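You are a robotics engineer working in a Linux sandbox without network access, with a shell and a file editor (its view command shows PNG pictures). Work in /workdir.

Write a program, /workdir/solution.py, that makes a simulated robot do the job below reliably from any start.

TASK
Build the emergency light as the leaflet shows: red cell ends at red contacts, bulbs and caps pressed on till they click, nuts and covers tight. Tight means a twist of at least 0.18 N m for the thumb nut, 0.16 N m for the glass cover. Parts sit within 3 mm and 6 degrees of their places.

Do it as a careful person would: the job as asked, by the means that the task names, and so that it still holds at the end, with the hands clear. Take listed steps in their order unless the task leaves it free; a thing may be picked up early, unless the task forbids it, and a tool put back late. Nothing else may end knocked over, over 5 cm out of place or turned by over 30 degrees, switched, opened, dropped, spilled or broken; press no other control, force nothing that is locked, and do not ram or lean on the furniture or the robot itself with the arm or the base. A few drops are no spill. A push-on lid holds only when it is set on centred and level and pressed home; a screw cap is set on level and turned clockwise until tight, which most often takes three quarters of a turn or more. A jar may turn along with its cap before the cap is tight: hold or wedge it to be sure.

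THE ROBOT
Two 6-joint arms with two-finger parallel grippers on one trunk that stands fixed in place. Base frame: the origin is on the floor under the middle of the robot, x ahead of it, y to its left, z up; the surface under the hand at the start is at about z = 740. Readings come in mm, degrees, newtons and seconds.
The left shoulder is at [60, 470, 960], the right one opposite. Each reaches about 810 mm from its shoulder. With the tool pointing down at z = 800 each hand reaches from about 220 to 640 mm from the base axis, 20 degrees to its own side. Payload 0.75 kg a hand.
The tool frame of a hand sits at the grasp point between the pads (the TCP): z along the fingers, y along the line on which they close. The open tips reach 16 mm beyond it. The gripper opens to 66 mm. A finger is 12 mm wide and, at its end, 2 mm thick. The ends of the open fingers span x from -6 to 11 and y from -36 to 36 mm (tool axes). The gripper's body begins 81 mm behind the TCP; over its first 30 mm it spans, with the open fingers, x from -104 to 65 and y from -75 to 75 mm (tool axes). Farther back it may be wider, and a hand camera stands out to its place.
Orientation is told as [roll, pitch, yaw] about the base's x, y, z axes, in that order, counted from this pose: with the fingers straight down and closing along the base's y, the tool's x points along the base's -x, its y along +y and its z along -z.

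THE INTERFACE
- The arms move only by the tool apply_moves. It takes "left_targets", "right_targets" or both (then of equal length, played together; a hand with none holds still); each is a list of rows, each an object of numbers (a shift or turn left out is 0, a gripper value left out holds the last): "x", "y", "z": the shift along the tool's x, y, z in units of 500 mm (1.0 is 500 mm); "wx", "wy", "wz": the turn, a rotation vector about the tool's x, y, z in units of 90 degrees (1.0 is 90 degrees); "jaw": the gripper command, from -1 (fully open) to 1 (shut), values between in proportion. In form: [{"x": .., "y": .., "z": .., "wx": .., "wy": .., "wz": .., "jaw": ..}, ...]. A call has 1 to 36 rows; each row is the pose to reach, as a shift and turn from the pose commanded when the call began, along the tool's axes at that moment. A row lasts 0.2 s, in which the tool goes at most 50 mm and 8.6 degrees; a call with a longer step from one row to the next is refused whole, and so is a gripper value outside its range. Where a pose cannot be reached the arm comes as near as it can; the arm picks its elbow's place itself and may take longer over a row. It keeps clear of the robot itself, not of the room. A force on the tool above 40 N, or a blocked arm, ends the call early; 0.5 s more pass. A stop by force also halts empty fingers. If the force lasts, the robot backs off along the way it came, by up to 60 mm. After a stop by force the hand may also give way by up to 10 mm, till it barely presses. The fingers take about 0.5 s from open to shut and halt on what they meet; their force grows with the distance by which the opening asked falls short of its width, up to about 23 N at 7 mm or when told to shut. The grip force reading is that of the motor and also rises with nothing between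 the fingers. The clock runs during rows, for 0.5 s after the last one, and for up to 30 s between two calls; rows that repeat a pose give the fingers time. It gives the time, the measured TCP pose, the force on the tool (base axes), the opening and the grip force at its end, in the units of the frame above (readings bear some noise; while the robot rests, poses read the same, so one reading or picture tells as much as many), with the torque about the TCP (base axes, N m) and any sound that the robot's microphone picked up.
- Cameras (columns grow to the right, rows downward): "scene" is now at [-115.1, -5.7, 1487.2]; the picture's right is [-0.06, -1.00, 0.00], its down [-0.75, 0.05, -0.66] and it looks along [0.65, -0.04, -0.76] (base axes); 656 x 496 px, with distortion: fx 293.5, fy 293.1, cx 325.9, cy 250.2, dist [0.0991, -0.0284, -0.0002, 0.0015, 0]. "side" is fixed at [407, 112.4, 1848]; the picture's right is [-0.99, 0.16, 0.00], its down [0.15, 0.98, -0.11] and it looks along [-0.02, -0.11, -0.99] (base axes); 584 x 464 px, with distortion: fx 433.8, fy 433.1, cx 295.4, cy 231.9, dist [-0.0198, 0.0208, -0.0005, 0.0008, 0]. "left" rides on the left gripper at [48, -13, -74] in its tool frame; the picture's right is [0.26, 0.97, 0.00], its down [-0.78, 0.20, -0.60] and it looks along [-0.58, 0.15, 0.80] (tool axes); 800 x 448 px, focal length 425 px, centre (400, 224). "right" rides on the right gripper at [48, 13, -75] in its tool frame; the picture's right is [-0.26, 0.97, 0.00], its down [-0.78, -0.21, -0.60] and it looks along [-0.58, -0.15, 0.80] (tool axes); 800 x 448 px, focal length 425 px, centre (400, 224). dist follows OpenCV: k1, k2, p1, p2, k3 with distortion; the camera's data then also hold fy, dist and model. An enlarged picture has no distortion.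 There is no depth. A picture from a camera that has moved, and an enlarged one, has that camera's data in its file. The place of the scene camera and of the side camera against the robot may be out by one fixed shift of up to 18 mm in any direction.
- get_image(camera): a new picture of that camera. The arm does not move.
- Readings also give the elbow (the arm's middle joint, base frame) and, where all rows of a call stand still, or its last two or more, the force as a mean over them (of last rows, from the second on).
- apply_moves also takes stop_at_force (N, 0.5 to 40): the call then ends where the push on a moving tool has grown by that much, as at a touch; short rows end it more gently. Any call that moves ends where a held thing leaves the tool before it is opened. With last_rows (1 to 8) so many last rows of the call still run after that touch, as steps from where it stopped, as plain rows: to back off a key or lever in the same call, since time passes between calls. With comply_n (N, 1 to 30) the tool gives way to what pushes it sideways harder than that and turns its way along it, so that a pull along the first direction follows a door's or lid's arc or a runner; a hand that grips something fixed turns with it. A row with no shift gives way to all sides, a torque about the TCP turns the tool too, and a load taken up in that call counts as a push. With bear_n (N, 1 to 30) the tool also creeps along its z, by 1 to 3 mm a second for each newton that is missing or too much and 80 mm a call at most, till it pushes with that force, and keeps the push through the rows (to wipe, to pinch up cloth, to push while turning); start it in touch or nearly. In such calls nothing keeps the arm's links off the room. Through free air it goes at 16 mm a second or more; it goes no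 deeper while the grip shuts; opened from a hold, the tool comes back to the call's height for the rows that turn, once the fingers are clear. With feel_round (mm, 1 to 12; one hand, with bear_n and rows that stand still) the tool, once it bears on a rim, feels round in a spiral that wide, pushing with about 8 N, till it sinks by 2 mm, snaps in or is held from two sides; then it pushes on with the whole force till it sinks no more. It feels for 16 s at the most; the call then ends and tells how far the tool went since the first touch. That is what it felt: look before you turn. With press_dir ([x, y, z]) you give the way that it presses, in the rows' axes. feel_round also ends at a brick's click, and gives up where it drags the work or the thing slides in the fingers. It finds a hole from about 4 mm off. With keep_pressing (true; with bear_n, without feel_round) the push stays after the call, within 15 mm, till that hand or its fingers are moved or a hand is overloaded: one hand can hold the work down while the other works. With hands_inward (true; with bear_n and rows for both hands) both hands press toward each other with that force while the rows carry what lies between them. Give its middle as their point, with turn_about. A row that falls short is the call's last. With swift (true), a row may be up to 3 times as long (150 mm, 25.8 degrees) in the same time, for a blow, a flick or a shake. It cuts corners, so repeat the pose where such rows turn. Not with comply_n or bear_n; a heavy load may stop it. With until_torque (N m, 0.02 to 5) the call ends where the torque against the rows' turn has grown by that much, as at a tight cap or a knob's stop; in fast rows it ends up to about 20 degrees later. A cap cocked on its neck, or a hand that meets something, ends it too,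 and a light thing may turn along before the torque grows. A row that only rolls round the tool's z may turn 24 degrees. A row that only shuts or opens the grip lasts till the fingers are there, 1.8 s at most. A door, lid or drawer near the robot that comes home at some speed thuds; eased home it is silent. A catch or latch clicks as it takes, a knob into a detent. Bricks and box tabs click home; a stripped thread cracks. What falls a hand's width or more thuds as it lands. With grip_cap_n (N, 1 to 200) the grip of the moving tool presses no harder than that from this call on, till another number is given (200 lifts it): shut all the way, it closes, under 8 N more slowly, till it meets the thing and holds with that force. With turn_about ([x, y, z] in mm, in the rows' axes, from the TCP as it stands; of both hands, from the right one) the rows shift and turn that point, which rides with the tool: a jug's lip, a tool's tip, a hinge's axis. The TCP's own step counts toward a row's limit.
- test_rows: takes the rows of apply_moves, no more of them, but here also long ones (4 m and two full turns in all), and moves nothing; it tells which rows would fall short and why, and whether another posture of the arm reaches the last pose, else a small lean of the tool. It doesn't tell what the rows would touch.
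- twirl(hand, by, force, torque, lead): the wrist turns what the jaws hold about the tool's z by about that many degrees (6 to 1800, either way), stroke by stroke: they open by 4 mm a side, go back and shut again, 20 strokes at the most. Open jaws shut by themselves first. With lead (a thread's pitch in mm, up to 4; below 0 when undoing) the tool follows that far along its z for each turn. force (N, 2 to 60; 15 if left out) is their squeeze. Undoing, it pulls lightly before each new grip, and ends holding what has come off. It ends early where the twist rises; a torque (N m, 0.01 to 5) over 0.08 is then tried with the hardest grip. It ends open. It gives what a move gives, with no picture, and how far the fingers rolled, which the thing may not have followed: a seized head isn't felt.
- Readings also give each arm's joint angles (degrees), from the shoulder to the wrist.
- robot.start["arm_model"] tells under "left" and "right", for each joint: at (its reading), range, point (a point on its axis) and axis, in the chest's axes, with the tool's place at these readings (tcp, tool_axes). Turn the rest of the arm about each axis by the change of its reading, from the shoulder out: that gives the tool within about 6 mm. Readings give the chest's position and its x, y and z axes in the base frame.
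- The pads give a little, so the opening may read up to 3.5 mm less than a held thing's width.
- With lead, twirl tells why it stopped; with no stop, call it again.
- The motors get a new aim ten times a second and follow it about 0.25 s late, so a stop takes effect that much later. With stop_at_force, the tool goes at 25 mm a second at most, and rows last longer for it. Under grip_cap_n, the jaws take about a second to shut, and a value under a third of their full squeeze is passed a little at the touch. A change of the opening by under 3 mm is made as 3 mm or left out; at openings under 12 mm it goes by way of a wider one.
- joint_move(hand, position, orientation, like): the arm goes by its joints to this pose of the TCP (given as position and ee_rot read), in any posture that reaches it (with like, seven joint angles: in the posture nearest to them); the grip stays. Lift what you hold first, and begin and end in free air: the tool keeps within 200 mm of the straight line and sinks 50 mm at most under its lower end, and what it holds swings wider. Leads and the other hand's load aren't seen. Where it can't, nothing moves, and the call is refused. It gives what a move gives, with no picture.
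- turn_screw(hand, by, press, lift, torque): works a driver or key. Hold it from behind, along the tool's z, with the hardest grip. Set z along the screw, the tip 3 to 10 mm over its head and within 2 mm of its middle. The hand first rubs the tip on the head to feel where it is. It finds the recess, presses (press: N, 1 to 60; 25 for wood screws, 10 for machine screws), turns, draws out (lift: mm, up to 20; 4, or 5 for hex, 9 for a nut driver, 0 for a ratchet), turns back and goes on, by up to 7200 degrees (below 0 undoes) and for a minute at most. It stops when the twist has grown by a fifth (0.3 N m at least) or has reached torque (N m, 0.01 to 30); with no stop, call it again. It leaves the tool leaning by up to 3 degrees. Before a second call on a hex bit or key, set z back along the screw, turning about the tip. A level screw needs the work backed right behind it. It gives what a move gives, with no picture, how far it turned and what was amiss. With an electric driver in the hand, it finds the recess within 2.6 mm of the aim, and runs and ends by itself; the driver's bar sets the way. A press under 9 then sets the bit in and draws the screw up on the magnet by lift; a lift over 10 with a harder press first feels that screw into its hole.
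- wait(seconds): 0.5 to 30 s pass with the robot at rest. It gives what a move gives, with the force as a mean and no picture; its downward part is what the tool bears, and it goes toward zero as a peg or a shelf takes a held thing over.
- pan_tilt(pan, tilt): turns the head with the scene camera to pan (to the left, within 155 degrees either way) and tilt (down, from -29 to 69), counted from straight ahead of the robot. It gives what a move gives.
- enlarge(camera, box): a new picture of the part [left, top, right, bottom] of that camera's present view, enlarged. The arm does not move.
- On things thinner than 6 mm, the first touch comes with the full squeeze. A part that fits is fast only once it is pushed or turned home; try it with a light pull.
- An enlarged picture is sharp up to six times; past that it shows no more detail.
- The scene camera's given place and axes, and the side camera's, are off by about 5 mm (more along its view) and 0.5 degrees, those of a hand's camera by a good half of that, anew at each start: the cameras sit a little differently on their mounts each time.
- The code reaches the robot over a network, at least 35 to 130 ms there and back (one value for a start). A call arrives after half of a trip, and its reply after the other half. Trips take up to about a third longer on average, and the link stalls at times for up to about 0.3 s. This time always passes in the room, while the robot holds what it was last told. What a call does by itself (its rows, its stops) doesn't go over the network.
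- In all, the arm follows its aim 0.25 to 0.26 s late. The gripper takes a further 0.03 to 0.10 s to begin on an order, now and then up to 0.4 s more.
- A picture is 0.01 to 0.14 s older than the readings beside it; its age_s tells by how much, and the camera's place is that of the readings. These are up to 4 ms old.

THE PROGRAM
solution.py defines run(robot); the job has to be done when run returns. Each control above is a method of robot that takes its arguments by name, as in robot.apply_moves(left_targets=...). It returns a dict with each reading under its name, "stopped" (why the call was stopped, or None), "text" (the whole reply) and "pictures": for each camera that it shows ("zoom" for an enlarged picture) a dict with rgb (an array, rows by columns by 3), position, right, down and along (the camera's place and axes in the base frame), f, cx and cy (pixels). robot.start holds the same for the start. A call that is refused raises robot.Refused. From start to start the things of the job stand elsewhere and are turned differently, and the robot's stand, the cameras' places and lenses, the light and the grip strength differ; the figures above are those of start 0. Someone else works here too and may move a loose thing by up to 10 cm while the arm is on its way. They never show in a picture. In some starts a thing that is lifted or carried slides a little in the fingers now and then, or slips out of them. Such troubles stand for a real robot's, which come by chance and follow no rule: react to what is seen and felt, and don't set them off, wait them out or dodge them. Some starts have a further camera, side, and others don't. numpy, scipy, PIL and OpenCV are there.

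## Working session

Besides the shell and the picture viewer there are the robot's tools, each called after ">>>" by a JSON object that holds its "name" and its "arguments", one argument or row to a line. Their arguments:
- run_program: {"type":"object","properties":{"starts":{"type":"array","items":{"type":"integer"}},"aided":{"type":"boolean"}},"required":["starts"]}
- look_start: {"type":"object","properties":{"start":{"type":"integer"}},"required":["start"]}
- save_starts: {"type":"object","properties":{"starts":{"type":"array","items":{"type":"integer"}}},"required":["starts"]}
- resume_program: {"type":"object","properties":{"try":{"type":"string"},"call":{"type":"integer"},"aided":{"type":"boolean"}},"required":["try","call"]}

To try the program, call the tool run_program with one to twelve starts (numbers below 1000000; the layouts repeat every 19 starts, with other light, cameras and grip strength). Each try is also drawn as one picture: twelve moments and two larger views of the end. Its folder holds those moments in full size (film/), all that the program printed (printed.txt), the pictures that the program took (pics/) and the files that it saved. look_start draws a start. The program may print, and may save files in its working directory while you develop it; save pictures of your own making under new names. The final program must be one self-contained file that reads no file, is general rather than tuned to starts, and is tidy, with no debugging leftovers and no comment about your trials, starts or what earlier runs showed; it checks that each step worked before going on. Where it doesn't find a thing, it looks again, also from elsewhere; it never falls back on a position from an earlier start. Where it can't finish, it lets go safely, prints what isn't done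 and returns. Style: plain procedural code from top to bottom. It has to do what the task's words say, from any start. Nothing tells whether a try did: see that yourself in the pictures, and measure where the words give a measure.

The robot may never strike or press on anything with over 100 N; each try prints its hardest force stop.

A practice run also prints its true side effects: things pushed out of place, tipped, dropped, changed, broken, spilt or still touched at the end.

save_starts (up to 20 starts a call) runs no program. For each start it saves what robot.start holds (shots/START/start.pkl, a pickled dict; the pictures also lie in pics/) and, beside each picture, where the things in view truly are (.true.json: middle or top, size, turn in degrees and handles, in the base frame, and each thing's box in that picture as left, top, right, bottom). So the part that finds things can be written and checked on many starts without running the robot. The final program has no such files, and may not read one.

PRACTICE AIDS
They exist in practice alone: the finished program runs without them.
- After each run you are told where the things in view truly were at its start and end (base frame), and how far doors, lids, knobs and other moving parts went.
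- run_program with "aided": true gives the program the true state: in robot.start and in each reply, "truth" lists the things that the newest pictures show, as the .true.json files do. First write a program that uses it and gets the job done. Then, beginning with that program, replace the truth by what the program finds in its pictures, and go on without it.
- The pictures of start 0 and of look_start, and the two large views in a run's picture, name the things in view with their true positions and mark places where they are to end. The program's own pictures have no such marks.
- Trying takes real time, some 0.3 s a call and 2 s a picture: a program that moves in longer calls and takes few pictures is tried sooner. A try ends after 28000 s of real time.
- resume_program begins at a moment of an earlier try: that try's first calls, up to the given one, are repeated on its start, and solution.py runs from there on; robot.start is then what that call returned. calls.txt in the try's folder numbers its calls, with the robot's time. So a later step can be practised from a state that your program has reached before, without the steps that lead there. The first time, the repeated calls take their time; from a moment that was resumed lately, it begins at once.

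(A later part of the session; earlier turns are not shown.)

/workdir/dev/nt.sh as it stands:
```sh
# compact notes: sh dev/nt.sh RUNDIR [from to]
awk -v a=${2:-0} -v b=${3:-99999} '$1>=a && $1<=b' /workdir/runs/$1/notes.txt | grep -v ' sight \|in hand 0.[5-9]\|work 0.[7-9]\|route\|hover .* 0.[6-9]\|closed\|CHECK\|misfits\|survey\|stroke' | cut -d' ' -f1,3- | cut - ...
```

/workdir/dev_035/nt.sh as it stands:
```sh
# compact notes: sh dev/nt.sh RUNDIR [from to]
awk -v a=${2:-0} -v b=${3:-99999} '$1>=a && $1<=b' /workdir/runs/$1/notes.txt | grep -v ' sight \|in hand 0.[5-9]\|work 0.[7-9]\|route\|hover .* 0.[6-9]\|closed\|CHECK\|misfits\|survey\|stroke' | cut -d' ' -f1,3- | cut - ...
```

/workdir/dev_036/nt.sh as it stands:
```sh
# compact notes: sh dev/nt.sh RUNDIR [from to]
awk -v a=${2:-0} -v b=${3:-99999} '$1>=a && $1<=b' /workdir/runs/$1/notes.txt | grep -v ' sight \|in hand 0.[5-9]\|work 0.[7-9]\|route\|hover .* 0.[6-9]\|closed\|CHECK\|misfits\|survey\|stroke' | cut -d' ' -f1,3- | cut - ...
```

>>> {"name": "run_program", "arguments": {
  "starts": [38,41,45,49,50,51,52,53,54,55,56,57]
}}

```text
start 38: the program ran to its end; ended at 1440 s after 926 calls; force stops 0; side effects: none; picture: runs/037_start38/film.png
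truly, at the start (base frame, mm): emergency light housing middle [493.0, -6.0, 770.0], turned -102.0 degrees; battery cell middle [331.0, 426.0, 749.0], turned 174.0 degrees; battery cell middle [500.0, 296.0, 754.0], turned 0.0 degrees; battery cell middle [500.0, 254.0, 754.0], turned 0.0 degrees; battery cell middle [341.0, 189.0, 749.0], turned -2.0 degrees; charger module middle [246.0, 323.0, 754.0], turned -158.0 degrees; mains terminal middle [286.0, 251.0, 749.0], turned -81.0 degrees; surge module middle [566.0, 391.0, 752.0], turned 28.0 degrees; front plate middle [280.0, -9.0, 765.0], turned -88.0 degrees; spot reflector middle [345.0, -327.0, 757.0], turned -176.0 degrees; spot reflector middle [535.0, -324.0, 757.0], turned 98.0 degrees; thumb nut middle [269.0, 176.0, 752.0], turned 88.0 degrees; spot bulb middle [363.0, -193.0, 753.0], turned -20.0 degrees; glass cover middle [487.0, -219.0, 760.0], turned -73.0 degrees; thumb nut middle [325.0, 338.0, 752.0], turned 99.0 degrees; spot bulb middle [269.0, -227.0, 753.0], turned -85.0 degrees
truly, at the end (base frame, mm): emergency light housing middle [421.0, 82.0, 770.0], turned -106.0 degrees; battery cell middle [434.0, 133.0, 761.0], turned 164.0 degrees; battery cell middle [417.0, 69.0, 761.0], turned 164.0 degrees; battery cell middle [426.0, 102.0, 761.0], turned -16.0 degrees; battery cell middle [445.0, 165.0, 761.0], turned -16.0 degrees; charger module middle [408.0, 37.0, 766.0], turned 74.0 degrees; mains terminal middle [373.0, 9.0, 761.0], turned -106.0 degrees; surge module middle [425.0, -6.0, 764.0], turned 74.0 degrees; front plate middle [421.0, 83.0, 797.0], turned -106.0 degrees; spot reflector middle [438.0, 142.0, 805.0], turned 177.0 degrees; spot reflector middle [405.0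, 23.0, 805.0], turned 142.0 degrees; thumb nut middle [456.0, 207.0, 800.0], turned 10.0 degrees; spot bulb middle [404.0, 23.0, 801.0], turned -6.0 degrees; glass cover middle [438.0, 143.0, 808.0], turned -176.0 degrees; thumb nut middle [385.0, -43.0, 800.0], turned 42.0 degrees; spot bulb middle [438.0, 143.0, 801.0], turned -169.0 degrees
Trying again: something has slipped out of the left hand.
Trying again: the thumb nut has turned in the fingers.
Trying again: something has slipped out of the left hand.
Trying again: something has slipped out of the left hand.
The emergency light is built.

start 41: the program ran to its end; ended at 1312 s after 802 calls; force stops 0; side effects: none; picture: runs/037_start41/film.png
truly, at the start (base frame, mm): emergency light housing middle [425.0, -50.0, 770.0], turned -90.0 degrees; battery cell middle [367.0, 320.0, 749.0], turned -97.0 degrees; battery cell middle [218.0, 149.0, 749.0], turned 12.0 degrees; battery cell middle [465.0, 244.0, 754.0], turned 2.0 degrees; battery cell middle [467.0, 202.0, 754.0], turned 2.0 degrees; charger module middle [541.0, -23.0, 754.0], turned 92.0 degrees; mains terminal middle [523.0, 19.0, 749.0], turned -78.0 degrees; surge module middle [538.0, 221.0, 752.0], turned 27.0 degrees; front plate middle [273.0, -37.0, 765.0], turned -95.0 degrees; spot reflector middle [556.0, -118.0, 757.0], turned -171.0 degrees; spot reflector middle [318.0, -410.0, 757.0], turned 74.0 degrees; thumb nut middle [321.0, 152.0, 752.0], turned 75.0 degrees; spot bulb middle [369.0, -235.0, 753.0], turned -12.0 degrees; glass cover middle [529.0, -292.0, 760.0], turned -25.0 degrees; thumb nut middle [260.0, 206.0, 752.0], turned 104.0 degrees; spot bulb middle [444.0, -269.0, 753.0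], turned -88.0 degrees
truly, at the end (base frame, mm): emergency light housing middle [372.0, -53.0, 770.0], turned -93.0 degrees; battery cell middle [375.0, 1.0, 761.0], turned 177.0 degrees; battery cell middle [372.0, -65.0, 761.0], turned 177.0 degrees; battery cell middle [373.0, -32.0, 761.0], turned -3.0 degrees; battery cell middle [376.0, 34.0, 761.0], turned -3.0 degrees; charger module middle [370.0, -98.0, 766.0], turned 87.0 degrees; mains terminal middle [343.0, -134.0, 761.0], turned 87.0 degrees; surge module middle [396.0, -136.0, 764.0], turned 87.0 degrees; front plate middle [373.0, -53.0, 797.0], turned -93.0 degrees; spot reflector middle [376.0, 9.0, 805.0], turned -158.0 degrees; spot reflector middle [371.0, -115.0, 805.0], turned 113.0 degrees; thumb nut middle [378.0, 77.0, 800.0], turned 114.0 degrees; spot bulb middle [376.0, 8.0, 801.0], turned -15.0 degrees; glass cover middle [376.0, 8.0, 808.0], turned 178.0 degrees; thumb nut middle [366.0, -183.0, 800.0], turned 114.0 degrees; spot bulb middle [370.0, -115.0, 801.0], turned -61.0 degrees
Trying again: the thumb nut has turned in the fingers.
Trying again: the thumb nut has turned in the fingers.
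Trying again: the thumb nut has turned in the fingers.
The emergency light is built.

start 45: the program ran to its end; ended at 2241 s after 965 calls; force stops 0; side effects: none; picture: runs/037_start45/film.png
truly, at the start (base frame, mm): emergency light housing middle [439.0, 115.0, 770.0], turned -80.0 degrees; battery cell middle [383.0, 486.0, 749.0], turned 79.0 degrees; battery cell middle [388.0, 380.0, 749.0], turned 105.0 degrees; battery cell middle [531.0, 362.0, 749.0], turned -120.0 degrees; battery cell middle [450.0, 312.0, 754.0], turned 0.0 degrees; charger module middle [314.0, 473.0, 754.0], turned 87.0 degrees; mains terminal middle [244.0, 537.0, 749.0], turned -79.0 degrees; surge module middle [232.0, 354.0, 752.0], turned 179.0 degrees; front plate middle [252.0, 98.0, 765.0], turned -88.0 degrees; spot reflector middle [481.0, -94.0, 757.0], turned -135.0 degrees; spot reflector middle [205.0, -243.0, 757.0], turned -159.0 degrees; thumb nut middle [334.0, 335.0, 752.0], turned 61.0 degrees; spot bulb middle [411.0, -80.0, 753.0], turned -157.0 degrees; glass cover middle [563.0, -142.0, 760.0], turned -80.0 degrees; thumb nut middle [282.0, 340.0, 752.0], turned -34.0 degrees; spot bulb middle [298.0, -103.0, 753.0], turned -96.0 degrees
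truly, at the end (base frame, mm): emergency light housing middle [399.0, 146.0, 770.0], turned -87.0 degrees; battery cell middle [399.0, 165.0, 761.0], turned 3.0 degrees; battery cell middle [395.0, 199.0, 761.0], turned -177.0 degrees; battery cell middle [400.0, 133.0, 761.0], turned -177.0 degrees; battery cell middle [395.0, 231.0, 761.0], turned 3.0 degrees; charger module middle [402.0, 100.0, 766.0], turned 93.0 degrees; mains terminal middle [378.0, 62.0, 761.0], turned -87.0 degrees; surge module middle [431.0, 65.0, 764.0], turned 94.0 degrees; front plate middle [399.0, 146.0, 797.0], turned -87.0 degrees; spot reflector middle [481.0, -94.0, 757.0], turned -135.0 degrees; spot reflector middle [205.0, -243.0, 757.0], turned -159.0 degrees; thumb nut middle [382.0, 378.0, 753.0], turned 139.0 degrees; spot bulb middle [411.0, -80.0, 753.0], turned -157.0 degrees; glass cover middle [563.0, -142.0, 760.0], turned -80.0 degrees; thumb nut middle [391.0, 276.0, 800.0], turned -57.0 degrees; spot bulb middle [298.0, -103.0, 753.0], turned -96.0 degrees
Trying again: the thumb nut is not where it was.
Trying again: no thumb nut is in sight.
Trying again: no thumb nut is in sight.
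Trying again: no thumb nut is in sight.
Trying again: no thumb nut is in sight.
Trying again: no thumb nut is in sight.
Trying again: no thumb nut is in sight.
Stopped: no thumb nut is in sight. Not done: thumb nut, green cap, red cap, bulb, reflector, glass cover.

start 49: the program ran to its end; ended at 1457 s after 826 calls; force stops 0; side effects: none; picture: runs/037_start49/film.png
truly, at the start (base frame, mm): emergency light housing middle [464.0, -49.0, 770.0], turned -90.0 degrees; battery cell middle [508.0, 414.0, 749.0], turned -96.0 degrees; battery cell middle [663.0, 239.0, 749.0], turned -125.0 degrees; battery cell middle [503.0, 197.0, 754.0], turned -10.0 degrees; battery cell middle [496.0, 156.0, 754.0], turned -10.0 degrees; charger module middle [610.0, 128.0, 754.0], turned -9.0 degrees; mains terminal middle [375.0, 163.0, 749.0], turned -147.0 degrees; surge module middle [405.0, 338.0, 752.0], turned -163.0 degrees; front plate middle [288.0, -35.0, 765.0], turned -83.0 degrees; spot reflector middle [616.0, -9.0, 757.0], turned -104.0 degrees; spot reflector middle [606.0, -380.0, 757.0], turned -85.0 degrees; thumb nut middle [320.0, 159.0, 752.0], turned 45.0 degrees; spot bulb middle [427.0, -229.0, 753.0], turned -154.0 degrees; glass cover middle [528.0, -319.0, 760.0], turned -11.0 degrees; thumb nut middle [266.0, 264.0, 752.0], turned -52.0 degrees; spot bulb middle [430.0, -319.0, 753.0], turned 68.0 degrees
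truly, at the end (base frame, mm): emergency light housing middle [428.0, -128.0, 770.0], turned -93.0 degrees; battery cell middle [432.0, -75.0, 761.0], turned 177.0 degrees; battery cell middle [429.0, -141.0, 761.0], turned 177.0 degrees; battery cell middle [434.0, -42.0, 761.0], turned -3.0 degrees; battery cell middle [430.0, -108.0, 761.0], turned -3.0 degrees; charger module middle [426.0, -173.0, 766.0], turned 87.0 degrees; mains terminal middle [398.0, -209.0, 761.0], turned -93.0 degrees; surge module middle [452.0, -212.0, 764.0], turned 87.0 degrees; front plate middle [429.0, -129.0, 797.0], turned -93.0 degrees; spot reflector middle [433.0, -67.0, 805.0], turned 179.0 degrees; spot reflector middle [426.0, -191.0, 805.0], turned -61.0 degrees; thumb nut middle [422.0, -258.0, 800.0], turned 41.0 degrees; spot bulb middle [426.0, -191.0, 801.0], turned -127.0 degrees; glass cover middle [426.0, -191.0, 808.0], turned -154.0 degrees; thumb nut middle [435.0, 2.0, 800.0], turned -132.0 degrees; spot bulb middle [432.0, -67.0, 801.0], turned 20.0 degrees
Trying again: the mains terminal is not where it was.
The emergency light is built.

start 50: the program ran to its end; ended at 1672 s after 1175 calls; force stops 0; side effects: none; picture: runs/037_start50/film.png
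truly, at the start (base frame, mm): emergency light housing middle [473.0, 102.0, 770.0], turned -90.0 degrees; battery cell middle [437.0, 425.0, 749.0], turned 93.0 degrees; battery cell middle [509.0, 412.0, 754.0], turned -7.0 degrees; battery cell middle [611.0, 320.0, 749.0], turned 152.0 degrees; battery cell middle [590.0, 242.0, 749.0], turned -68.0 degrees; charger module middle [358.0, 481.0, 754.0], turned 139.0 degrees; mains terminal middle [396.0, 329.0, 749.0], turned 155.0 degrees; surge module middle [575.0, 146.0, 752.0], turned 178.0 degrees; front plate middle [300.0, 73.0, 765.0], turned -91.0 degrees; spot reflector middle [579.0, 3.0, 757.0], turned 163.0 degrees; spot reflector middle [447.0, -265.0, 757.0], turned -26.0 degrees; thumb nut middle [360.0, 244.0, 752.0], turned -91.0 degrees; spot bulb middle [403.0, -90.0, 753.0], turned -14.0 degrees; glass cover middle [524.0, -109.0, 760.0], turned -135.0 degrees; thumb nut middle [282.0, 302.0, 752.0], turned 50.0 degrees; spot bulb middle [387.0, -174.0, 753.0], turned 47.0 degrees
truly, at the end (base frame, mm): emergency light housing middle [432.0, 192.0, 770.0], turned -97.0 degrees; battery cell middle [439.0, 244.0, 761.0], turned 173.0 degrees; battery cell middle [435.0, 212.0, 761.0], turned -7.0 degrees; battery cell middle [430.0, 179.0, 761.0], turned 173.0 degrees; battery cell middle [444.0, 277.0, 761.0], turned -7.0 degrees; charger module middle [427.0, 146.0, 766.0], turned 83.0 degrees; mains terminal middle [396.0, 113.0, 761.0], turned 83.0 degrees; surge module middle [450.0, 106.0, 764.0], turned 83.0 degrees; front plate middle [432.0, 191.0, 797.0], turned -98.0 degrees; spot reflector middle [424.0, 129.0, 805.0], turned -174.0 degrees; spot reflector middle [440.0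, 253.0, 805.0], turned 110.0 degrees; thumb nut middle [448.0, 321.0, 800.0], turned -177.0 degrees; spot bulb middle [424.0, 130.0, 801.0], turned 9.0 degrees; glass cover middle [440.0, 253.0, 808.0], turned 162.0 degrees; thumb nut middle [416.0, 63.0, 800.0], turned -38.0 degrees; spot bulb middle [440.0, 253.0, 801.0], turned 99.0 degrees
Trying again: the thumb nut has turned in the fingers.
Trying again: the thumb nut has turned in the fingers.
Trying again: the thumb nut has turned in the fingers.
Trying again: the red cap does not go into its place.
Trying again: the red cap does not go into its place.
Trying again: the red cap does not go into its place.
The emergency light is built.

start 51: the program ran to its end; ended at 1247 s after 786 calls; force stops 0; side effects: none; picture: runs/037_start51/film.png
truly, at the start (base frame, mm): emergency light housing middle [464.0, 30.0, 770.0], turned -92.0 degrees; battery cell middle [500.0, 388.0, 754.0], turned 0.0 degrees; battery cell middle [500.0, 346.0, 754.0], turned 0.0 degrees; battery cell middle [500.0, 304.0, 754.0], turned 0.0 degrees; battery cell middle [576.0, 250.0, 749.0], turned -118.0 degrees; charger module middle [420.0, 258.0, 754.0], turned 172.0 degrees; mains terminal middle [421.0, 341.0, 749.0], turned 147.0 degrees; surge module middle [267.0, 256.0, 752.0], turned 175.0 degrees; front plate middle [284.0, 27.0, 765.0], turned -93.0 degrees; spot reflector middle [544.0, -183.0, 757.0], turned 14.0 degrees; spot reflector middle [403.0, -343.0, 757.0], turned 163.0 degrees; thumb nut middle [324.0, 223.0, 752.0], turned -111.0 degrees; spot bulb middle [387.0, -174.0, 753.0], turned -152.0 degrees; glass cover middle [636.0, -160.0, 760.0], turned -178.0 degrees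; thumb nut middle [266.0, 366.0, 752.0], turned -54.0 degrees; spot bulb middle [353.0, -231.0, 753.0], turned 97.0 degrees
truly, at the end (base frame, mm): emergency light housing middle [406.0, 59.0, 770.0], turned -94.0 degrees; battery cell middle [408.0, 78.0, 761.0], turned -4.0 degrees; battery cell middle [412.0, 145.0, 761.0], turned -4.0 degrees; battery cell middle [405.0, 45.0, 761.0], turned 176.0 degrees; battery cell middle [409.0, 111.0, 761.0], turned 175.0 degrees; charger module middle [403.0, 13.0, 766.0], turned -94.0 degrees; mains terminal middle [374.0, -23.0, 761.0], turned 86.0 degrees; surge module middle [428.0, -27.0, 764.0], turned -94.0 degrees; front plate middle [406.0, 58.0, 797.0], turned -94.0 degrees; spot reflector middle [402.0, -3.0, 805.0], turned 40.0 degrees; spot reflector middle [411.0, 119.0, 805.0], turned 23.0 degrees; thumb nut middle [415.0, 188.0, 800.0], turned 113.0 degrees; spot bulb middle [402.0, -4.0, 801.0], turned -141.0 degrees; glass cover middle [411.0, 120.0, 808.0], turned 68.0 degrees; thumb nut middle [396.0, -71.0, 800.0], turned -148.0 degrees; spot bulb middle [411.0, 120.0, 801.0], turned -57.0 degrees
Trying again: the thumb nut has turned in the fingers.
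Trying again: the thumb nut has turned in the fingers.
Trying again: the thumb nut has turned in the fingers.
The emergency light is built.

start 52: the program ran to its end; ended at 1343 s after 838 calls; force stops 0; side effects: none; picture: runs/037_start52/film.png
truly, at the start (base frame, mm): emergency light housing middle [537.0, 112.0, 770.0], turned -93.0 degrees; battery cell middle [669.0, 478.0, 749.0], turned -65.0 degrees; battery cell middle [534.0, 383.0, 754.0], turned 6.0 degrees; battery cell middle [538.0, 342.0, 754.0], turned 6.0 degrees; battery cell middle [416.0, 329.0, 749.0], turned -24.0 degrees; charger module middle [505.0, 526.0, 754.0], turned 145.0 degrees; mains terminal middle [616.0, 332.0, 749.0], turned 49.0 degrees; surge module middle [351.0, 403.0, 752.0], turned -132.0 degrees; front plate middle [340.0, 124.0, 765.0], turned -91.0 degrees; spot reflector middle [361.0, -288.0, 757.0], turned 166.0 degrees; spot reflector middle [449.0, -271.0, 757.0], turned -7.0 degrees; thumb nut middle [426.0, 409.0, 752.0], turned -107.0 degrees; spot bulb middle [507.0, -125.0, 753.0], turned -54.0 degrees; glass cover middle [609.0, -112.0, 760.0], turned -49.0 degrees; thumb nut middle [332.0, 345.0, 752.0], turned -114.0 degrees; spot bulb middle [556.0, -186.0, 753.0], turned -84.0 degrees
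truly, at the end (base frame, mm): emergency light housing middle [446.0, 189.0, 770.0], turned -98.0 degrees; battery cell middle [454.0, 241.0, 761.0], turned 172.0 degrees; battery cell middle [458.0, 274.0, 761.0], turned -8.0 degrees; battery cell middle [444.0, 176.0, 761.0], turned 172.0 degrees; battery cell middle [449.0, 208.0, 761.0], turned -8.0 degrees; mains terminal middle [408.0, 110.0, 761.0], turned 82.0 degrees; surge module middle [462.0, 102.0, 764.0], turned 82.0 degrees; front plate middle [445.0, 188.0, 797.0], turned -98.0 degrees; spot reflector middle [436.0, 126.0, 805.0], turned 24.0 degrees; spot reflector middle [454.0, 249.0, 805.0], turned 59.0 degrees; thumb nut middle [464.0, 318.0, 800.0], turned -135.0 degrees; spot bulb middle [436.0, 127.0, 801.0], turned -3.0 degrees; glass cover middle [454.0, 250.0, 808.0], turned 172.0 degrees; thumb nut middle [427.0, 60.0, 800.0], turned -169.0 degrees; spot bulb middle [454.0, 250.0, 801.0], turned -17.0 degrees; glass cover middle [436.0, 127.0, 808.0], turned 50.0 degrees
Trying again: the surge module is not where it was.
The emergency light is built.

start 53: the program ran to its end; ended at 1476 s after 1003 calls; force stops 0; side effects: none; picture: runs/037_start53/film.png
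truly, at the start (base frame, mm): emergency light housing middle [510.0, 126.0, 770.0], turned -93.0 degrees; battery cell middle [423.0, 472.0, 749.0], turned 174.0 degrees; battery cell middle [623.0, 454.0, 754.0], turned -2.0 degrees; battery cell middle [622.0, 412.0, 754.0], turned -2.0 degrees; battery cell middle [558.0, 339.0, 749.0], turned -91.0 degrees; charger module middle [591.0, 588.0, 754.0], turned -18.0 degrees; mains terminal middle [393.0, 381.0, 749.0], turned 112.0 degrees; surge module middle [380.0, 566.0, 752.0], turned 165.0 degrees; front plate middle [352.0, 154.0, 765.0], turned -93.0 degrees; spot reflector middle [500.0, -168.0, 757.0], turned 120.0 degrees; spot reflector middle [389.0, -195.0, 757.0], turned 69.0 degrees; thumb nut middle [314.0, 375.0, 752.0], turned -105.0 degrees; spot bulb middle [328.0, -40.0, 753.0], turned -69.0 degrees; glass cover middle [452.0, -85.0, 760.0], turned -102.0 degrees; thumb nut middle [348.0, 445.0, 752.0], turned 120.0 degrees; spot bulb middle [375.0, -114.0, 753.0], turned -53.0 degrees
truly, at the end (base frame, mm): emergency light housing middle [497.0, 223.0, 770.0], turned -106.0 degrees; battery cell middle [512.0, 274.0, 761.0], turned 164.0 degrees; battery cell middle [503.0, 242.0, 761.0], turned -17.0 degrees; battery cell middle [522.0, 305.0, 761.0], turned -17.0 degrees; battery cell middle [493.0, 211.0, 761.0], turned 163.0 degrees; charger module middle [485.0, 179.0, 766.0], turned -106.0 degrees; mains terminal middle [450.0, 151.0, 761.0], turned 74.0 degrees; surge module middle [501.0, 136.0, 764.0], turned 74.0 degrees; front plate middle [497.0, 222.0, 797.0], turned -106.0 degrees; spot reflector middle [480.0, 163.0, 805.0], turned 177.0 degrees; spot reflector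 middle [514.0, 282.0, 805.0], turned 124.0 degrees; thumb nut middle [461.0, 99.0, 800.0], turned -117.0 degrees; spot bulb middle [515.0, 282.0, 801.0], turned -25.0 degrees; glass cover middle [480.0, 163.0, 808.0], turned 132.0 degrees; thumb nut middle [534.0, 348.0, 800.0], turned 87.0 degrees; spot bulb middle [480.0, 163.0, 801.0], turned -21.0 degrees
Trying again: the surge module is not where it was.
Trying again: the thumb nut has turned in the fingers.
Trying again: the fingers do not get round the glass cover.
The emergency light is built.

start 54: the program ran to its end; ended at 1235 s after 768 calls; force stops 0; side effects: none; picture: runs/037_start54/film.png
truly, at the start (base frame, mm): emergency light housing middle [475.0, 100.0, 770.0], turned -90.0 degrees; battery cell middle [408.0, 541.0, 749.0], turned 180.0 degrees; battery cell middle [511.0, 396.0, 754.0], turned -27.0 degrees; battery cell middle [492.0, 359.0, 754.0], turned -27.0 degrees; battery cell middle [363.0, 339.0, 749.0], turned 164.0 degrees; charger module middle [377.0, 270.0, 754.0], turned 98.0 degrees; mains terminal middle [358.0, 486.0, 749.0], turned 59.0 degrees; surge module middle [584.0, 161.0, 752.0], turned -137.0 degrees; front plate middle [304.0, 91.0, 765.0], turned -89.0 degrees; spot reflector middle [263.0, -171.0, 757.0], turned -19.0 degrees; spot reflector middle [582.0, -118.0, 757.0], turned 104.0 degrees; thumb nut middle [247.0, 296.0, 752.0], turned -92.0 degrees; spot bulb middle [405.0, -119.0, 753.0], turned 11.0 degrees; glass cover middle [476.0, -176.0, 760.0], turned 22.0 degrees; thumb nut middle [264.0, 366.0, 752.0], turned -65.0 degrees; spot bulb middle [340.0, -99.0, 753.0], turned -158.0 degrees
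truly, at the end (base frame, mm): emergency light housing middle [421.0, 150.0, 770.0], turned -95.0 degrees; battery cell middle [426.0, 203.0, 761.0], turned 175.0 degrees; battery cell middle [429.0, 235.0, 761.0], turned -5.0 degrees; battery cell middle [424.0, 170.0, 761.0], turned -5.0 degrees; battery cell middle [421.0, 137.0, 761.0], turned 175.0 degrees; charger module middle [418.0, 104.0, 766.0], turned 85.0 degrees; mains terminal middle [389.0, 69.0, 761.0], turned 85.0 degrees; surge module middle [443.0, 65.0, 764.0], turned -95.0 degrees; front plate middle [421.0, 151.0, 797.0], turned -95.0 degrees; spot reflector middle [426.0, 213.0, 805.0], turned -69.0 degrees; spot reflector middle [416.0, 88.0, 805.0], turned 130.0 degrees; thumb nut middle [432.0, 280.0, 800.0], turned -94.0 degrees; spot bulb middle [426.0, 213.0, 801.0], turned 52.0 degrees; glass cover middle [416.0, 89.0, 808.0], turned -91.0 degrees; thumb nut middle [411.0, 21.0, 800.0], turned -114.0 degrees; spot bulb middle [416.0, 89.0, 801.0], turned -148.0 degrees
The emergency light is built.

start 55: the program ran to its end; ended at 2344 s after 1269 calls; force stops 0; side effects: none; picture: runs/037_start55/film.png
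truly, at the start (base frame, mm): emergency light housing middle [456.0, 77.0, 770.0], turned -92.0 degrees; battery cell middle [368.0, 457.0, 749.0], turned 26.0 degrees; battery cell middle [475.0, 382.0, 754.0], turned 3.0 degrees; battery cell middle [477.0, 340.0, 754.0], turned 3.0 degrees; battery cell middle [625.0, 192.0, 749.0], turned 94.0 degrees; charger module middle [413.0, 360.0, 754.0], turned 8.0 degrees; mains terminal middle [615.0, 463.0, 749.0], turned -147.0 degrees; surge module middle [361.0, 578.0, 752.0], turned 0.0 degrees; front plate middle [298.0, 156.0, 765.0], turned -90.0 degrees; spot reflector middle [473.0, -167.0, 757.0], turned -88.0 degrees; spot reflector middle [398.0, -181.0, 757.0], turned 1.0 degrees; thumb nut middle [315.0, 342.0, 752.0], turned 154.0 degrees; spot bulb middle [354.0, -47.0, 753.0], turned -75.0 degrees; glass cover middle [575.0, -15.0, 760.0], turned -59.0 degrees; thumb nut middle [256.0, 435.0, 752.0], turned 161.0 degrees; spot bulb middle [593.0, -126.0, 753.0], turned 9.0 degrees
truly, at the end (base frame, mm): emergency light housing middle [435.0, 97.0, 770.0], turned -96.0 degrees; battery cell middle [445.0, 183.0, 761.0], turned -6.0 degrees; battery cell middle [438.0, 117.0, 761.0], turned -6.0 degrees; battery cell middle [434.0, 85.0, 761.0], turned 174.0 degrees; battery cell middle [441.0, 150.0, 761.0], turned 174.0 degrees; charger module middle [431.0, 51.0, 766.0], turned 84.0 degrees; mains terminal middle [401.0, 17.0, 761.0], turned -96.0 degrees; surge module middle [454.0, 12.0, 764.0], turned 84.0 degrees; front plate middle [435.0, 97.0, 797.0], turned -96.0 degrees; spot reflector middle [428.0, 35.0, 805.0], turned -69.0 degrees; spot reflector middle [441.0, 159.0, 805.0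], turned 47.0 degrees; thumb nut middle [449.0, 227.0, 800.0], turned 132.0 degrees; spot bulb middle [428.0, 36.0, 801.0], turned -40.0 degrees; glass cover middle [377.0, 19.0, 808.0], turned -24.0 degrees; thumb nut middle [422.0, -32.0, 800.0], turned 78.0 degrees; spot bulb middle [442.0, 159.0, 801.0], turned 72.0 degrees
Trying again: something has slipped out of the left hand.
Trying again: something has slipped out of the left hand.
Trying again: something has slipped out of the left hand.
Trying again: no glass cover is in sight.
Trying again: no glass cover is in sight.
Trying again: no glass cover is in sight.
Trying again: no glass cover is in sight.
Stopped: no glass cover is in sight. Not done: glass cover.

start 56: the program ran to its end; ended at 1209 s after 733 calls; force stops 0; side effects: none; picture: runs/037_start56/film.png
truly, at the start (base frame, mm): emergency light housing middle [416.0, 54.0, 770.0], turned -90.0 degrees; battery cell middle [545.0, 459.0, 749.0], turned 68.0 degrees; battery cell middle [362.0, 373.0, 754.0], turned 7.0 degrees; battery cell middle [367.0, 331.0, 754.0], turned 7.0 degrees; battery cell middle [500.0, 269.0, 749.0], turned -3.0 degrees; charger module middle [418.0, 572.0, 754.0], turned -123.0 degrees; mains terminal middle [255.0, 505.0, 749.0], turned -12.0 degrees; surge module middle [572.0, 292.0, 752.0], turned -92.0 degrees; front plate middle [244.0, 114.0, 765.0], turned -87.0 degrees; spot reflector middle [531.0, 128.0, 757.0], turned -38.0 degrees; spot reflector middle [444.0, -235.0, 757.0], turned 27.0 degrees; thumb nut middle [296.0, 298.0, 752.0], turned -19.0 degrees; spot bulb middle [340.0, -135.0, 753.0], turned -73.0 degrees; glass cover middle [477.0, -155.0, 760.0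], turned 109.0 degrees; thumb nut middle [220.0, 381.0, 752.0], turned -62.0 degrees; spot bulb middle [396.0, -159.0, 753.0], turned 90.0 degrees
truly, at the end (base frame, mm): emergency light housing middle [388.0, 90.0, 770.0], turned -96.0 degrees; battery cell middle [394.0, 143.0, 761.0], turned 174.0 degrees; battery cell middle [398.0, 176.0, 761.0], turned -7.0 degrees; battery cell middle [388.0, 77.0, 761.0], turned 173.0 degrees; battery cell middle [391.0, 111.0, 761.0], turned -7.0 degrees; charger module middle [383.0, 45.0, 766.0], turned -97.0 degrees; mains terminal middle [354.0, 11.0, 761.0], turned -96.0 degrees; surge module middle [407.0, 5.0, 764.0], turned -97.0 degrees; front plate middle [388.0, 89.0, 797.0], turned -96.0 degrees; spot reflector middle [381.0, 28.0, 805.0], turned -54.0 degrees; spot reflector middle [395.0, 152.0, 805.0], turned -71.0 degrees; thumb nut middle [403.0, 220.0, 800.0], turned -68.0 degrees; spot bulb middle [381.0, 28.0, 801.0], turned -65.0 degrees; glass cover middle [395.0, 151.0, 808.0], turned -13.0 degrees; thumb nut middle [374.0, -39.0, 800.0], turned -71.0 degrees; spot bulb middle [395.0, 151.0, 801.0], turned 128.0 degrees
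The emergency light is built.

start 57: the program ran to its end; ended at 1328 s after 830 calls; force stops 0; side effects: none; picture: runs/037_start57/film.png
truly, at the start (base frame, mm): emergency light housing middle [493.0, -6.0, 770.0], turned -102.0 degrees; battery cell middle [331.0, 426.0, 749.0], turned 174.0 degrees; battery cell middle [500.0, 296.0, 754.0], turned 0.0 degrees; battery cell middle [500.0, 254.0, 754.0], turned 0.0 degrees; battery cell middle [341.0, 189.0, 749.0], turned -2.0 degrees; charger module middle [246.0, 323.0, 754.0], turned -158.0 degrees; mains terminal middle [286.0, 251.0, 749.0], turned -81.0 degrees; surge module middle [566.0, 391.0, 752.0], turned 28.0 degrees; front plate middle [280.0, -9.0, 765.0], turned -88.0 degrees; spot reflector middle [345.0, -327.0, 757.0], turned -176.0 degrees; spot reflector middle [535.0, -324.0, 757.0], turned 98.0 degrees; thumb nut middle [269.0, 176.0, 752.0], turned 88.0 degrees; spot bulb middle [363.0, -193.0, 753.0], turned -20.0 degrees; glass cover middle [487.0, -219.0, 760.0], turned -73.0 degrees; thumb nut middle [325.0, 338.0, 752.0], turned 99.0 degrees; spot bulb middle [269.0, -227.0, 753.0], turned -85.0 degrees
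truly, at the end (base frame, mm): emergency light housing middle [425.0, 87.0, 770.0], turned -108.0 degrees; battery cell middle [441.0, 137.0, 761.0], turned 162.0 degrees; battery cell middle [431.0, 106.0, 761.0], turned -18.0 degrees; battery cell middle [421.0, 75.0, 761.0], turned 162.0 degrees; battery cell middle [453.0, 169.0, 761.0], turned -19.0 degrees; charger module middle [411.0, 44.0, 766.0], turned 72.0 degrees; mains terminal middle [374.0, 17.0, 761.0], turned -108.0 degrees; surge module middle [426.0, 0.0, 764.0], turned 72.0 degrees; front plate middle [425.0, 87.0, 797.0], turned -108.0 degrees; spot reflector middle [444.0, 146.0, 805.0], turned -59.0 degrees; spot reflector middle [406.0, 29.0, 805.0], turned 140.0 degrees; thumb nut middle [384.0, -36.0, 800.0], turned 43.0 degrees; spot bulb middle [406.0, 28.0, 801.0], turned -8.0 degrees; glass cover middle [445.0, 146.0, 808.0], turned -171.0 degrees; thumb nut middle [466.0, 211.0, 800.0], turned 78.0 degrees; spot bulb middle [445.0, 146.0, 801.0], turned -133.0 degrees
Trying again: the thumb nut has turned in the fingers.
The emergency light is built.
```

```bash
cd /workdir; for s in 38 41 50 51 53 57; do echo == $s; grep -B3 'nut has turned' runs/037_start$s/notes.txt | grep 'in hand\|hover\|closed\| in ' | cut -d' ' -f1,3- | cut -c1-130; done; echo; sh dev/nt.sh 037_start45 270 420 | head -40
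```

```text
== 38
413 in 0 [0.4 1.0 15.3 0.0 0.2 0.1] [2.3 3.7 11.6 0.6 -0.4 -0.4] [1.0 0.9 8.1]
416 in hand 0.74 [2.9 0.2 -1.6 -0.0 9.2 0.0] 24.80 44 0.45 4
416 TROUBLE the thumb nut has turned in the fingers
== 41
288 in 0 [0.7 -0.9 17.0 -0.2 -0.1 -0.1] [1.5 -1.7 10.2 -0.5 -0.4 0.2] [-3.2 3.3 13.0]
291 in hand 0.82 [2.1 0.1 -0.7 -0.1 9.1 0.0] 24.80 24 0.47 3
291 TROUBLE the thumb nut has turned in the fingers
321 in 0 [0.2 0.2 16.9 0.1 0.0 -0.3] [3.8 -1.0 9.6 -0.6 -0.7 0.1] [1.7 -1.3 11.2]
324 in hand 0.79 [2.2 0.2 0.9 0.1 18.2 -0.0] 24.80 48 0.25 7
324 TROUBLE the thumb nut has turned in the fingers
353 in 0 [-0.5 1.4 14.0 0.3 0.1 0.0] [1.7 -1.8 11.4 -0.5 -0.6 -0.0] [0.0 -1.5 14.3]
356 in hand 0.78 [1.9 -0.2 -0.6 -0.2 8.3 0.0] 25.00 24 0.46 2
356 TROUBLE the thumb nut has turned in the fingers
== 50
342 in 0 [0.9 -0.6 16.4 -0.1 -0.1 0.1] [1.4 -2.2 11.2 -0.6 -0.5 0.0] [3.2 -3.9 12.0]
345 in hand 0.84 [2.3 0.1 -0.9 -0.0 9.0 0.0] 24.10 24 0.51 4
345 TROUBLE the thumb nut has turned in the fingers
390 in 0 [0.8 -0.5 16.6 0.1 -0.2 -0.1] [1.9 -2.0 12.1 -0.6 -0.6 -0.1] [-0.2 -1.5 12.1]
393 in hand 0.79 [1.5 0.0 0.2 -0.3 8.7 0.0] 24.10 24 0.59 2
393 TROUBLE the thumb nut has turned in the fingers
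420 in 0 [0.2 0.9 14.9 0.1 0.1 0.0] [1.3 -0.3 10.0 -0.4 -0.4 0.0] [1.3 0.8 10.9]
423 in hand 0.76 [1.3 -0.0 0.2 -0.4 8.7 0.0] 24.10 24 0.60 2
423 TROUBLE the thumb nut has turned in the fingers
== 51
262 in 0 [0.8 -0.6 15.7 0.1 -0.3 0.0] [2.9 -3.6 9.8 -0.7 -0.6 0.0] [-1.4 1.1 10.6]
265 in hand 0.77 [4.7 0.1 -2.7 -0.3 17.8 0.1] 24.40 48 0.26 8
265 TROUBLE the thumb nut has turned in the fingers
290 in 0 [0.2 -0.8 17.3 0.1 -0.0 0.1] [1.6 -2.4 9.8 -0.5 -0.4 0.2] [0.1 -1.0 12.7]
293 in hand 0.91 [3.2 0.0 -2.3 0.2 8.7 -0.0] 24.40 24 0.40 3
293 TROUBLE the thumb nut has turned in the fingers
318 in 0 [0.7 0.1 14.5 -0.2 0.6 0.1] [2.0 -0.5 8.7 -0.0 -0.3 0.2] [-0.2 -0.8 12.0]
321 in hand 0.84 [2.3 0.1 -0.5 -0.0 9.4 0.0] 24.10 24 0.55 3
321 TROUBLE the thumb nut has turned in the fingers
== 53
451 in 0 [1.2 0.5 14.6 -0.0 0.2 0.3] [3.0 -2.2 11.7 -0.4 -0.6 0.1] [2.0 -1.0 11.5]
454 in hand 0.77 [0.8 0.4 0.9 -0.0 9.1 0.0] 25.10 24 0.42 3
454 TROUBLE the thumb nut has turned in the fingers
== 57
375 in 0 [0.5 0.4 16.7 0.2 0.2 -0.1] [0.2 0.9 10.6 0.3 -0.1 -0.2] [0.6 1.6 11.7]
378 in hand 0.75 [1.0 -0.1 0.6 0.1 7.9 -0.0] 24.40 28 0.63 3
378 TROUBLE the thumb nut has turned in the fingers

270 ===== thumb nut left  1.43 0.00 [277.3 339.4] [388.8 276.4] [29.5 21.7 111.9 2.6 46.1 2.8]
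283 in 0 [0.4 -0.1 17.5 0.2 0.1 0.2] [-0.3 -0.1 6.3 0.1 -0.0 -0.1] [-1.6 1.2 13.8]
338 twists [0.0 2.7 16.7 24.0 29.7] 24.30
343 search [460.0 190.0 740.0] 18
345 search [460.0 190.0 740.0] 18
347 search [460.0 0.0 740.0] 18
349 search [460.0 0.0 740.0] 18
352 search [640.0 -190.0 740.0] 18
354 search [640.0 -190.0 740.0] 18
357 search [460.0 380.0 740.0] 18
359 search [460.0 380.0 740.0] 18
361 search [280.0 190.0 740.0] 18
363 search [280.0 190.0 740.0] 18
366 search [280.0 -190.0 740.0] 18
368 search [280.0 -190.0 740.0] 18
371 search [280.0 0.0 740.0] 18
373 search [280.0 0.0 740.0] 18
375 search [280.0 380.0 740.0] 18
377 search [280.0 380.0 740.0] 18
380 search [460.0 -190.0 740.0] 18
382 search [460.0 -190.0 740.0] 18
384 search [280.0 -380.0 740.0] 18
386 search [280.0 -380.0 740.0] 18
389 search [280.0 570.0 740.0] 18
391 search [280.0 570.0 740.0] 18
394 search [460.0 -380.0 740.0] 18
396 search [460.0 -380.0 740.0] 18
399 search [460.0 570.0 740.0] 18
401 search [460.0 570.0 740.0] 18
404 search [640.0 -380.0 740.0] 18
406 search [640.0 -380.0 740.0] 18
409 search [640.0 0.0 740.0] 18
411 search [640.0 0.0 740.0] 18
413 search [640.0 190.0 740.0] 18
415 search [640.0 190.0 740.0] 18
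417 search [640.0 380.0 740.0] 18
419 search [640.0 380.0 740.0] 18
```

```bash
cd /workdir; awk '/CHECKPOINT red/,/CHECKPOINT bulb/' runs/037_start50/notes.txt | grep -v 'work 0\|route\|survey' | cut -d' ' -f1,3- | cut -c1-130 | head -70; for s in 38 55; do echo == $s; grep -B5 'slipped' runs/037_start$s/notes.txt | cut -d' ' -f1,2,3- | cut -c1-130; done
```

```text
562 CHECKPOINT red
562 ===== red cap left  6.56 24.00 [333.0 -133.9] [419.1 191.9] [37.7 19.9 115.6 -0.1 20.7 -2.7]
565 hover red cap 0.93 [1.1 -1.0 0.4 -0.0 0.0 -0.0]
570 closed 17.50 19.00 [-0.4 -0.1 -1.3 -0.1 0.0 -0.3] 32.90
572 in hand 0.91 [-1.7 0.2 -4.2 -0.0 -0.5 0.0] 17.50 8 0.00 0
579 in 0 [-0.1 -0.2 9.0 0.0 -0.0 -0.0] [1.4 -0.9 3.8 -0.2 -0.4 0.1] [-3.9 2.7 13.8]
583 in 1 [-0.3 0.2 9.9 0.3 0.3 0.2] [1.5 -1.4 3.9 -0.5 -0.6 -0.3] [-6.8 4.3 15.0]
589 in 2 [-1.5 -1.4 8.6 -0.0 0.1 -0.4] [1.5 -1.2 4.0 -0.4 -0.6 0.3] [-2.6 2.0 17.2]
595 in 3 [2.2 -0.8 10.1 -0.3 -0.3 -0.1] [1.8 -0.5 4.1 -0.2 -0.5 0.0] [-5.4 3.7 16.2]
600 in 4 [-0.6 0.4 9.2 -0.2 -0.1 0.2] [-0.2 -0.1 4.1 -0.4 -0.4 -0.3] [-6.1 4.3 14.7]
606 in 5 [0.7 -2.1 8.8 0.0 -0.3 0.2] [1.0 -3.3 5.0 -0.3 -0.6 -0.1] [-1.4 0.8 15.9]
609 in hand 0.81 [0.2 0.2 -0.4 0.0 -0.0 -0.0] 17.50 1 0.70 1
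611 in 6 [0.3 1.9 9.3 -0.0 0.1 -0.1] [1.0 0.2 4.1 -0.4 -0.2 0.3] [-3.1 2.8 15.5]
616 in 7 [-1.8 -1.3 9.8 0.1 0.1 0.1] [1.1 -1.4 4.3 -0.4 -0.5 0.2] [-2.7 1.5 15.8]
621 in 8 [1.4 -0.2 10.3 -0.1 0.1 -0.4] [2.6 -1.1 4.1 -0.3 -0.2 0.1] [-4.9 4.1 16.6]
624 in hand 0.85 [-0.2 0.2 0.3 -0.0 0.2 0.0] 17.50 1 0.80 3
626 in 9 [-1.1 1.7 8.9 0.1 0.2 -0.3] [0.9 0.2 4.1 -0.3 -0.6 0.4] [-3.4 1.8 14.1]
632 in 10 [0.4 -3.1 9.8 -0.3 -0.3 -0.1] [1.0 -4.2 5.5 -0.5 -0.5 -0.0] [-3.6 3.7 16.4]
638 in 11 [2.6 0.5 9.3 -0.0 -0.2 -0.2] [2.6 -0.4 4.1 -0.6 -0.3 0.1] [-1.0 -0.2 12.0]
640 TROUBLE the red cap does not go into its place
643 in hand 0.91 [-0.3 -0.2 0.6 -0.0 0.5 0.0] 17.80 1 0.80 2
645 down [4.3 -1.0 4.4 -0.6 -0.4 0.3]
652 ===== red cap left  7.06 24.00 [332.4 -136.9] [419.0 191.9] [44.0 21.8 112.4 -29.2 29.6 56.9]
654 hover red cap 0.93 [1.2 -1.1 0.3 -0.0 0.0 0.0]
658 closed 17.80 19.00 [-0.3 0.5 -1.1 0.2 0.1 -0.1] 33.40
660 in hand 0.92 [-0.5 0.2 -2.7 -0.0 -0.3 0.0] 17.80 4 0.00 0
665 in hand 0.88 [0.2 -0.1 -0.3 -0.0 -0.0 0.0] 17.80 1 0.65 1
667 in 0 [-0.1 -0.4 8.5 -0.0 -0.2 0.0] [0.1 0.1 1.7 0.1 -0.1 -0.2] [-7.9 5.1 9.6]
668 press 7 [0.0 -0.0 -0.0] [1.5 -2.6 12.3] False
669 press 12 [-0.1 0.1 0.0] [1.9 -0.8 15.1] False
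670 press 17 [-0.4 0.4 0.0] [2.1 -2.2 17.6] False
674 in 1 [-0.3 -0.2 10.2 0.1 0.2 -0.2] [0.6 -0.6 1.7 -0.3 -0.3 -0.3] [-2.2 0.5 11.7]
675 press 7 [-0.2 -0.0 0.1] [2.2 -2.0 9.5] False
676 press 12 [-0.2 0.1 0.1] [1.5 -1.1 13.5] False
677 press 17 [-0.3 0.2 0.1] [4.0 -4.8 18.7] False
683 in 2 [1.1 -1.6 9.5 -0.5 -0.2 0.2] [-0.1 -0.0 2.0 0.0 -0.3 -0.0] [-5.1 3.6 10.2]
684 press 7 [0.0 -0.0 0.0] [6.8 -5.8 9.0] False
685 press 12 [-0.4 0.4 -0.0] [6.9 -7.6 12.4] False
686 press 17 [-0.5 0.5 -0.0] [4.1 -2.6 14.8] False
692 in 3 [0.6 1.5 9.4 0.1 0.1 0.2] [0.9 -0.1 1.9 -0.1 -0.3 -0.3] [-3.5 1.0 14.2]
693 press 7 [-0.1 0.1 0.0] [-0.3 -0.6 12.4] False
694 press 12 [-0.1 0.1 0.0] [1.4 -3.0 17.8] False
695 press 17 [-0.1 0.2 -0.0] [3.0 -3.6 21.9] False
699 in 4 [-0.7 0.1 8.1 0.1 -0.1 -0.1] [0.1 -0.4 2.0 -0.2 -0.4 0.0] [1.1 -0.4 8.0]
700 press 7 [0.0 0.1 -0.0] [2.5 -3.4 10.2] False
701 press 12 [-0.2 0.3 -0.0] [7.7 -7.2 15.3] False
702 press 17 [-0.2 0.8 -0.1] [4.2 -3.7 14.7] False
708 in 5 [1.3 -0.2 8.2 0.2 0.1 0.3] [2.3 -1.1 4.8 0.0 -0.5 -0.0] [-3.9 2.2 16.0]
713 in 6 [0.3 1.4 9.7 -0.3 0.1 0.2] [0.3 0.2 1.6 -0.1 -0.4 -0.4] [-1.2 1.9 10.2]
714 press 7 [0.1 0.0 0.0] [-0.5 -0.2 10.4] False
715 press 12 [0.0 0.0 -0.0] [0.7 -0.1 15.6] False
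716 press 17 [0.0 0.2 -0.0] [3.0 -3.5 16.5] False
721 in 7 [-1.0 -1.8 9.2 -0.2 0.1 -0.3] [0.6 -1.1 4.0 0.0 -0.7 0.0] [-1.1 1.0 12.3]
726 in 8 [2.3 0.6 10.1 -0.2 -0.1 -0.0] [4.4 -0.6 5.8 -0.1 -0.7 -0.5] [-3.7 2.8 13.4]
731 in 9 [-1.2 0.3 9.8 0.1 0.1 -0.0] [-0.1 -0.2 1.9 -0.4 -0.6 0.0] [1.7 -2.5 11.3]
732 press 7 [-0.0 0.1 -0.0] [-1.9 0.9 10.3] False
733 press 12 [-0.0 0.1 -0.1] [4.9 -5.7 18.8] False
734 press 17 [-0.0 0.2 -0.1] [1.6 -1.7 18.7] False
740 in 10 [0.0 -2.1 8.5 0.0 0.1 -0.2] [3.3 -4.4 5.6 -0.5 -0.8 -0.3] [-1.9 1.8 13.4]
745 in 11 [0.9 1.2 9.4 -0.1 -0.1 -0.3] [0.4 0.3 1.9 -0.0 -0.3 -0.3] [-3.5 1.1 9.3]
746 press 7 [0.1 -0.0 0.0] [3.5 -3.9 10.1] False
747 press 12 [-0.2 0.2 -0.0] [0.3 -0.3 14.3] False
748 press 17 [-0.2 0.2 0.0] [6.6 -6.0 17.2] False
750 TROUBLE the red cap does not go into its place
755 down [2.5 -1.4 2.7 -0.2 -0.2 0.3]
762 ===== red cap right relay 7.10 0.00 [332.8 -140.1] [300.0 -40.0] [60.2 44.0 81.5 1.8 55.0 1.7]
764 hover red cap 0.93 [0.9 0.2 0.2 -0.0 0.0 -0.0]
767 closed 17.80 19.00 [-0.1 -0.1 0.7 -0.3 0.1 -0.1] 33.10
769 in hand 0.92 [0.1 0.1 -0.1 -0.0 0.1 0.0] 17.80 4 0.00 0
771 in hand 0.92 [-0.2 0.1 1.3 0.0 -0.3 0.0] 17.50 1 0.92 2
== 38
99 t191 route 3 21.78
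103 t196 hover cell 0.96 [0.8 -1.5 2.2 -0.0 0.0 -0.2]
108 t202 closed 16.80 18 [-1.0 1.1 -1.0 0.3 0.3 -0.1] 24.70
110 t204 in hand 0.98 [0.5 -0.4 -0.5 -0.0 0.1 0.2] 16.80 4 0.00 0
110 t204 route 2 14.59
111 t206 TROUBLE something has slipped out of the left hand
--
849 t1293 down [-0.4 0.6 1.2 0.1 0.2 -0.3]
852 t1297 ===== glass cover left  0.19 0.00 [289.6 120.6] [406.6 23.1] [52.1 52.9 50.8 -0.2 77.4 7.0]
852 t1297 route 3 24
857 t1311 hover glass cover 0.89 [-0.8 1.3 -0.0 0.0 0.0 -0.0]
861 t1316 closed 55.20 57.00 [0.8 -1.0 0.3 -0.1 -0.1 0.0] 25.00
862 t1318 TROUBLE something has slipped out of the left hand
863 t1319 TROUBLE something has slipped out of the left hand
== 55
789 t1258 route 2 14.98
792 t1265 hover glass cover 0.93 [-0.4 1.3 0.2 -0.0 0.0 -0.0]
795 t1268 closed 55.80 57.00 [1.1 -1.0 -0.1 -0.3 -0.1 0.2] 32.20
797 t1270 in hand 0.90 [0.1 -0.2 0.3 -0.3 -0.1 -0.0] 55.80 4 0.00 0
797 t1270 route 2 16.00
798 t1272 TROUBLE something has slipped out of the left hand
--
808 t1282 survey ((glaver [320.0 8.0] 0.97))
808 t1282 ===== glass cover left  0.44 0.00 [319.7 7.7] [428.6 33.9] [49.7 53.9 49.0 -0.4 77.4 -2.1]
808 t1282 route 3 23.00
812 t1291 hover glass cover 0.90 [-0.9 0.7 0.1 0.0 0.0 -0.0]
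818 t1298 closed 55.80 57.00 [0.9 -1.3 1.3 0.0 0.1 0.1] 32.00
819 t1300 TROUBLE something has slipped out of the left hand
--
829 t1310 route 2 14.30
832 t1317 hover glass cover 0.89 [-0.6 0.5 0.2 -0.0 -0.0 0.1]
836 t1322 closed 56.20 57.00 [0.1 -0.5 -2.8 0.2 0.0 0.1] 31.70
838 t1324 in hand 0.90 [-0.2 -0.4 0.4 0.1 -0.4 -0.0] 56.20 4 0.00 0
838 t1324 route 3 16.00
840 t1327 TROUBLE something has slipped out of the left hand
```

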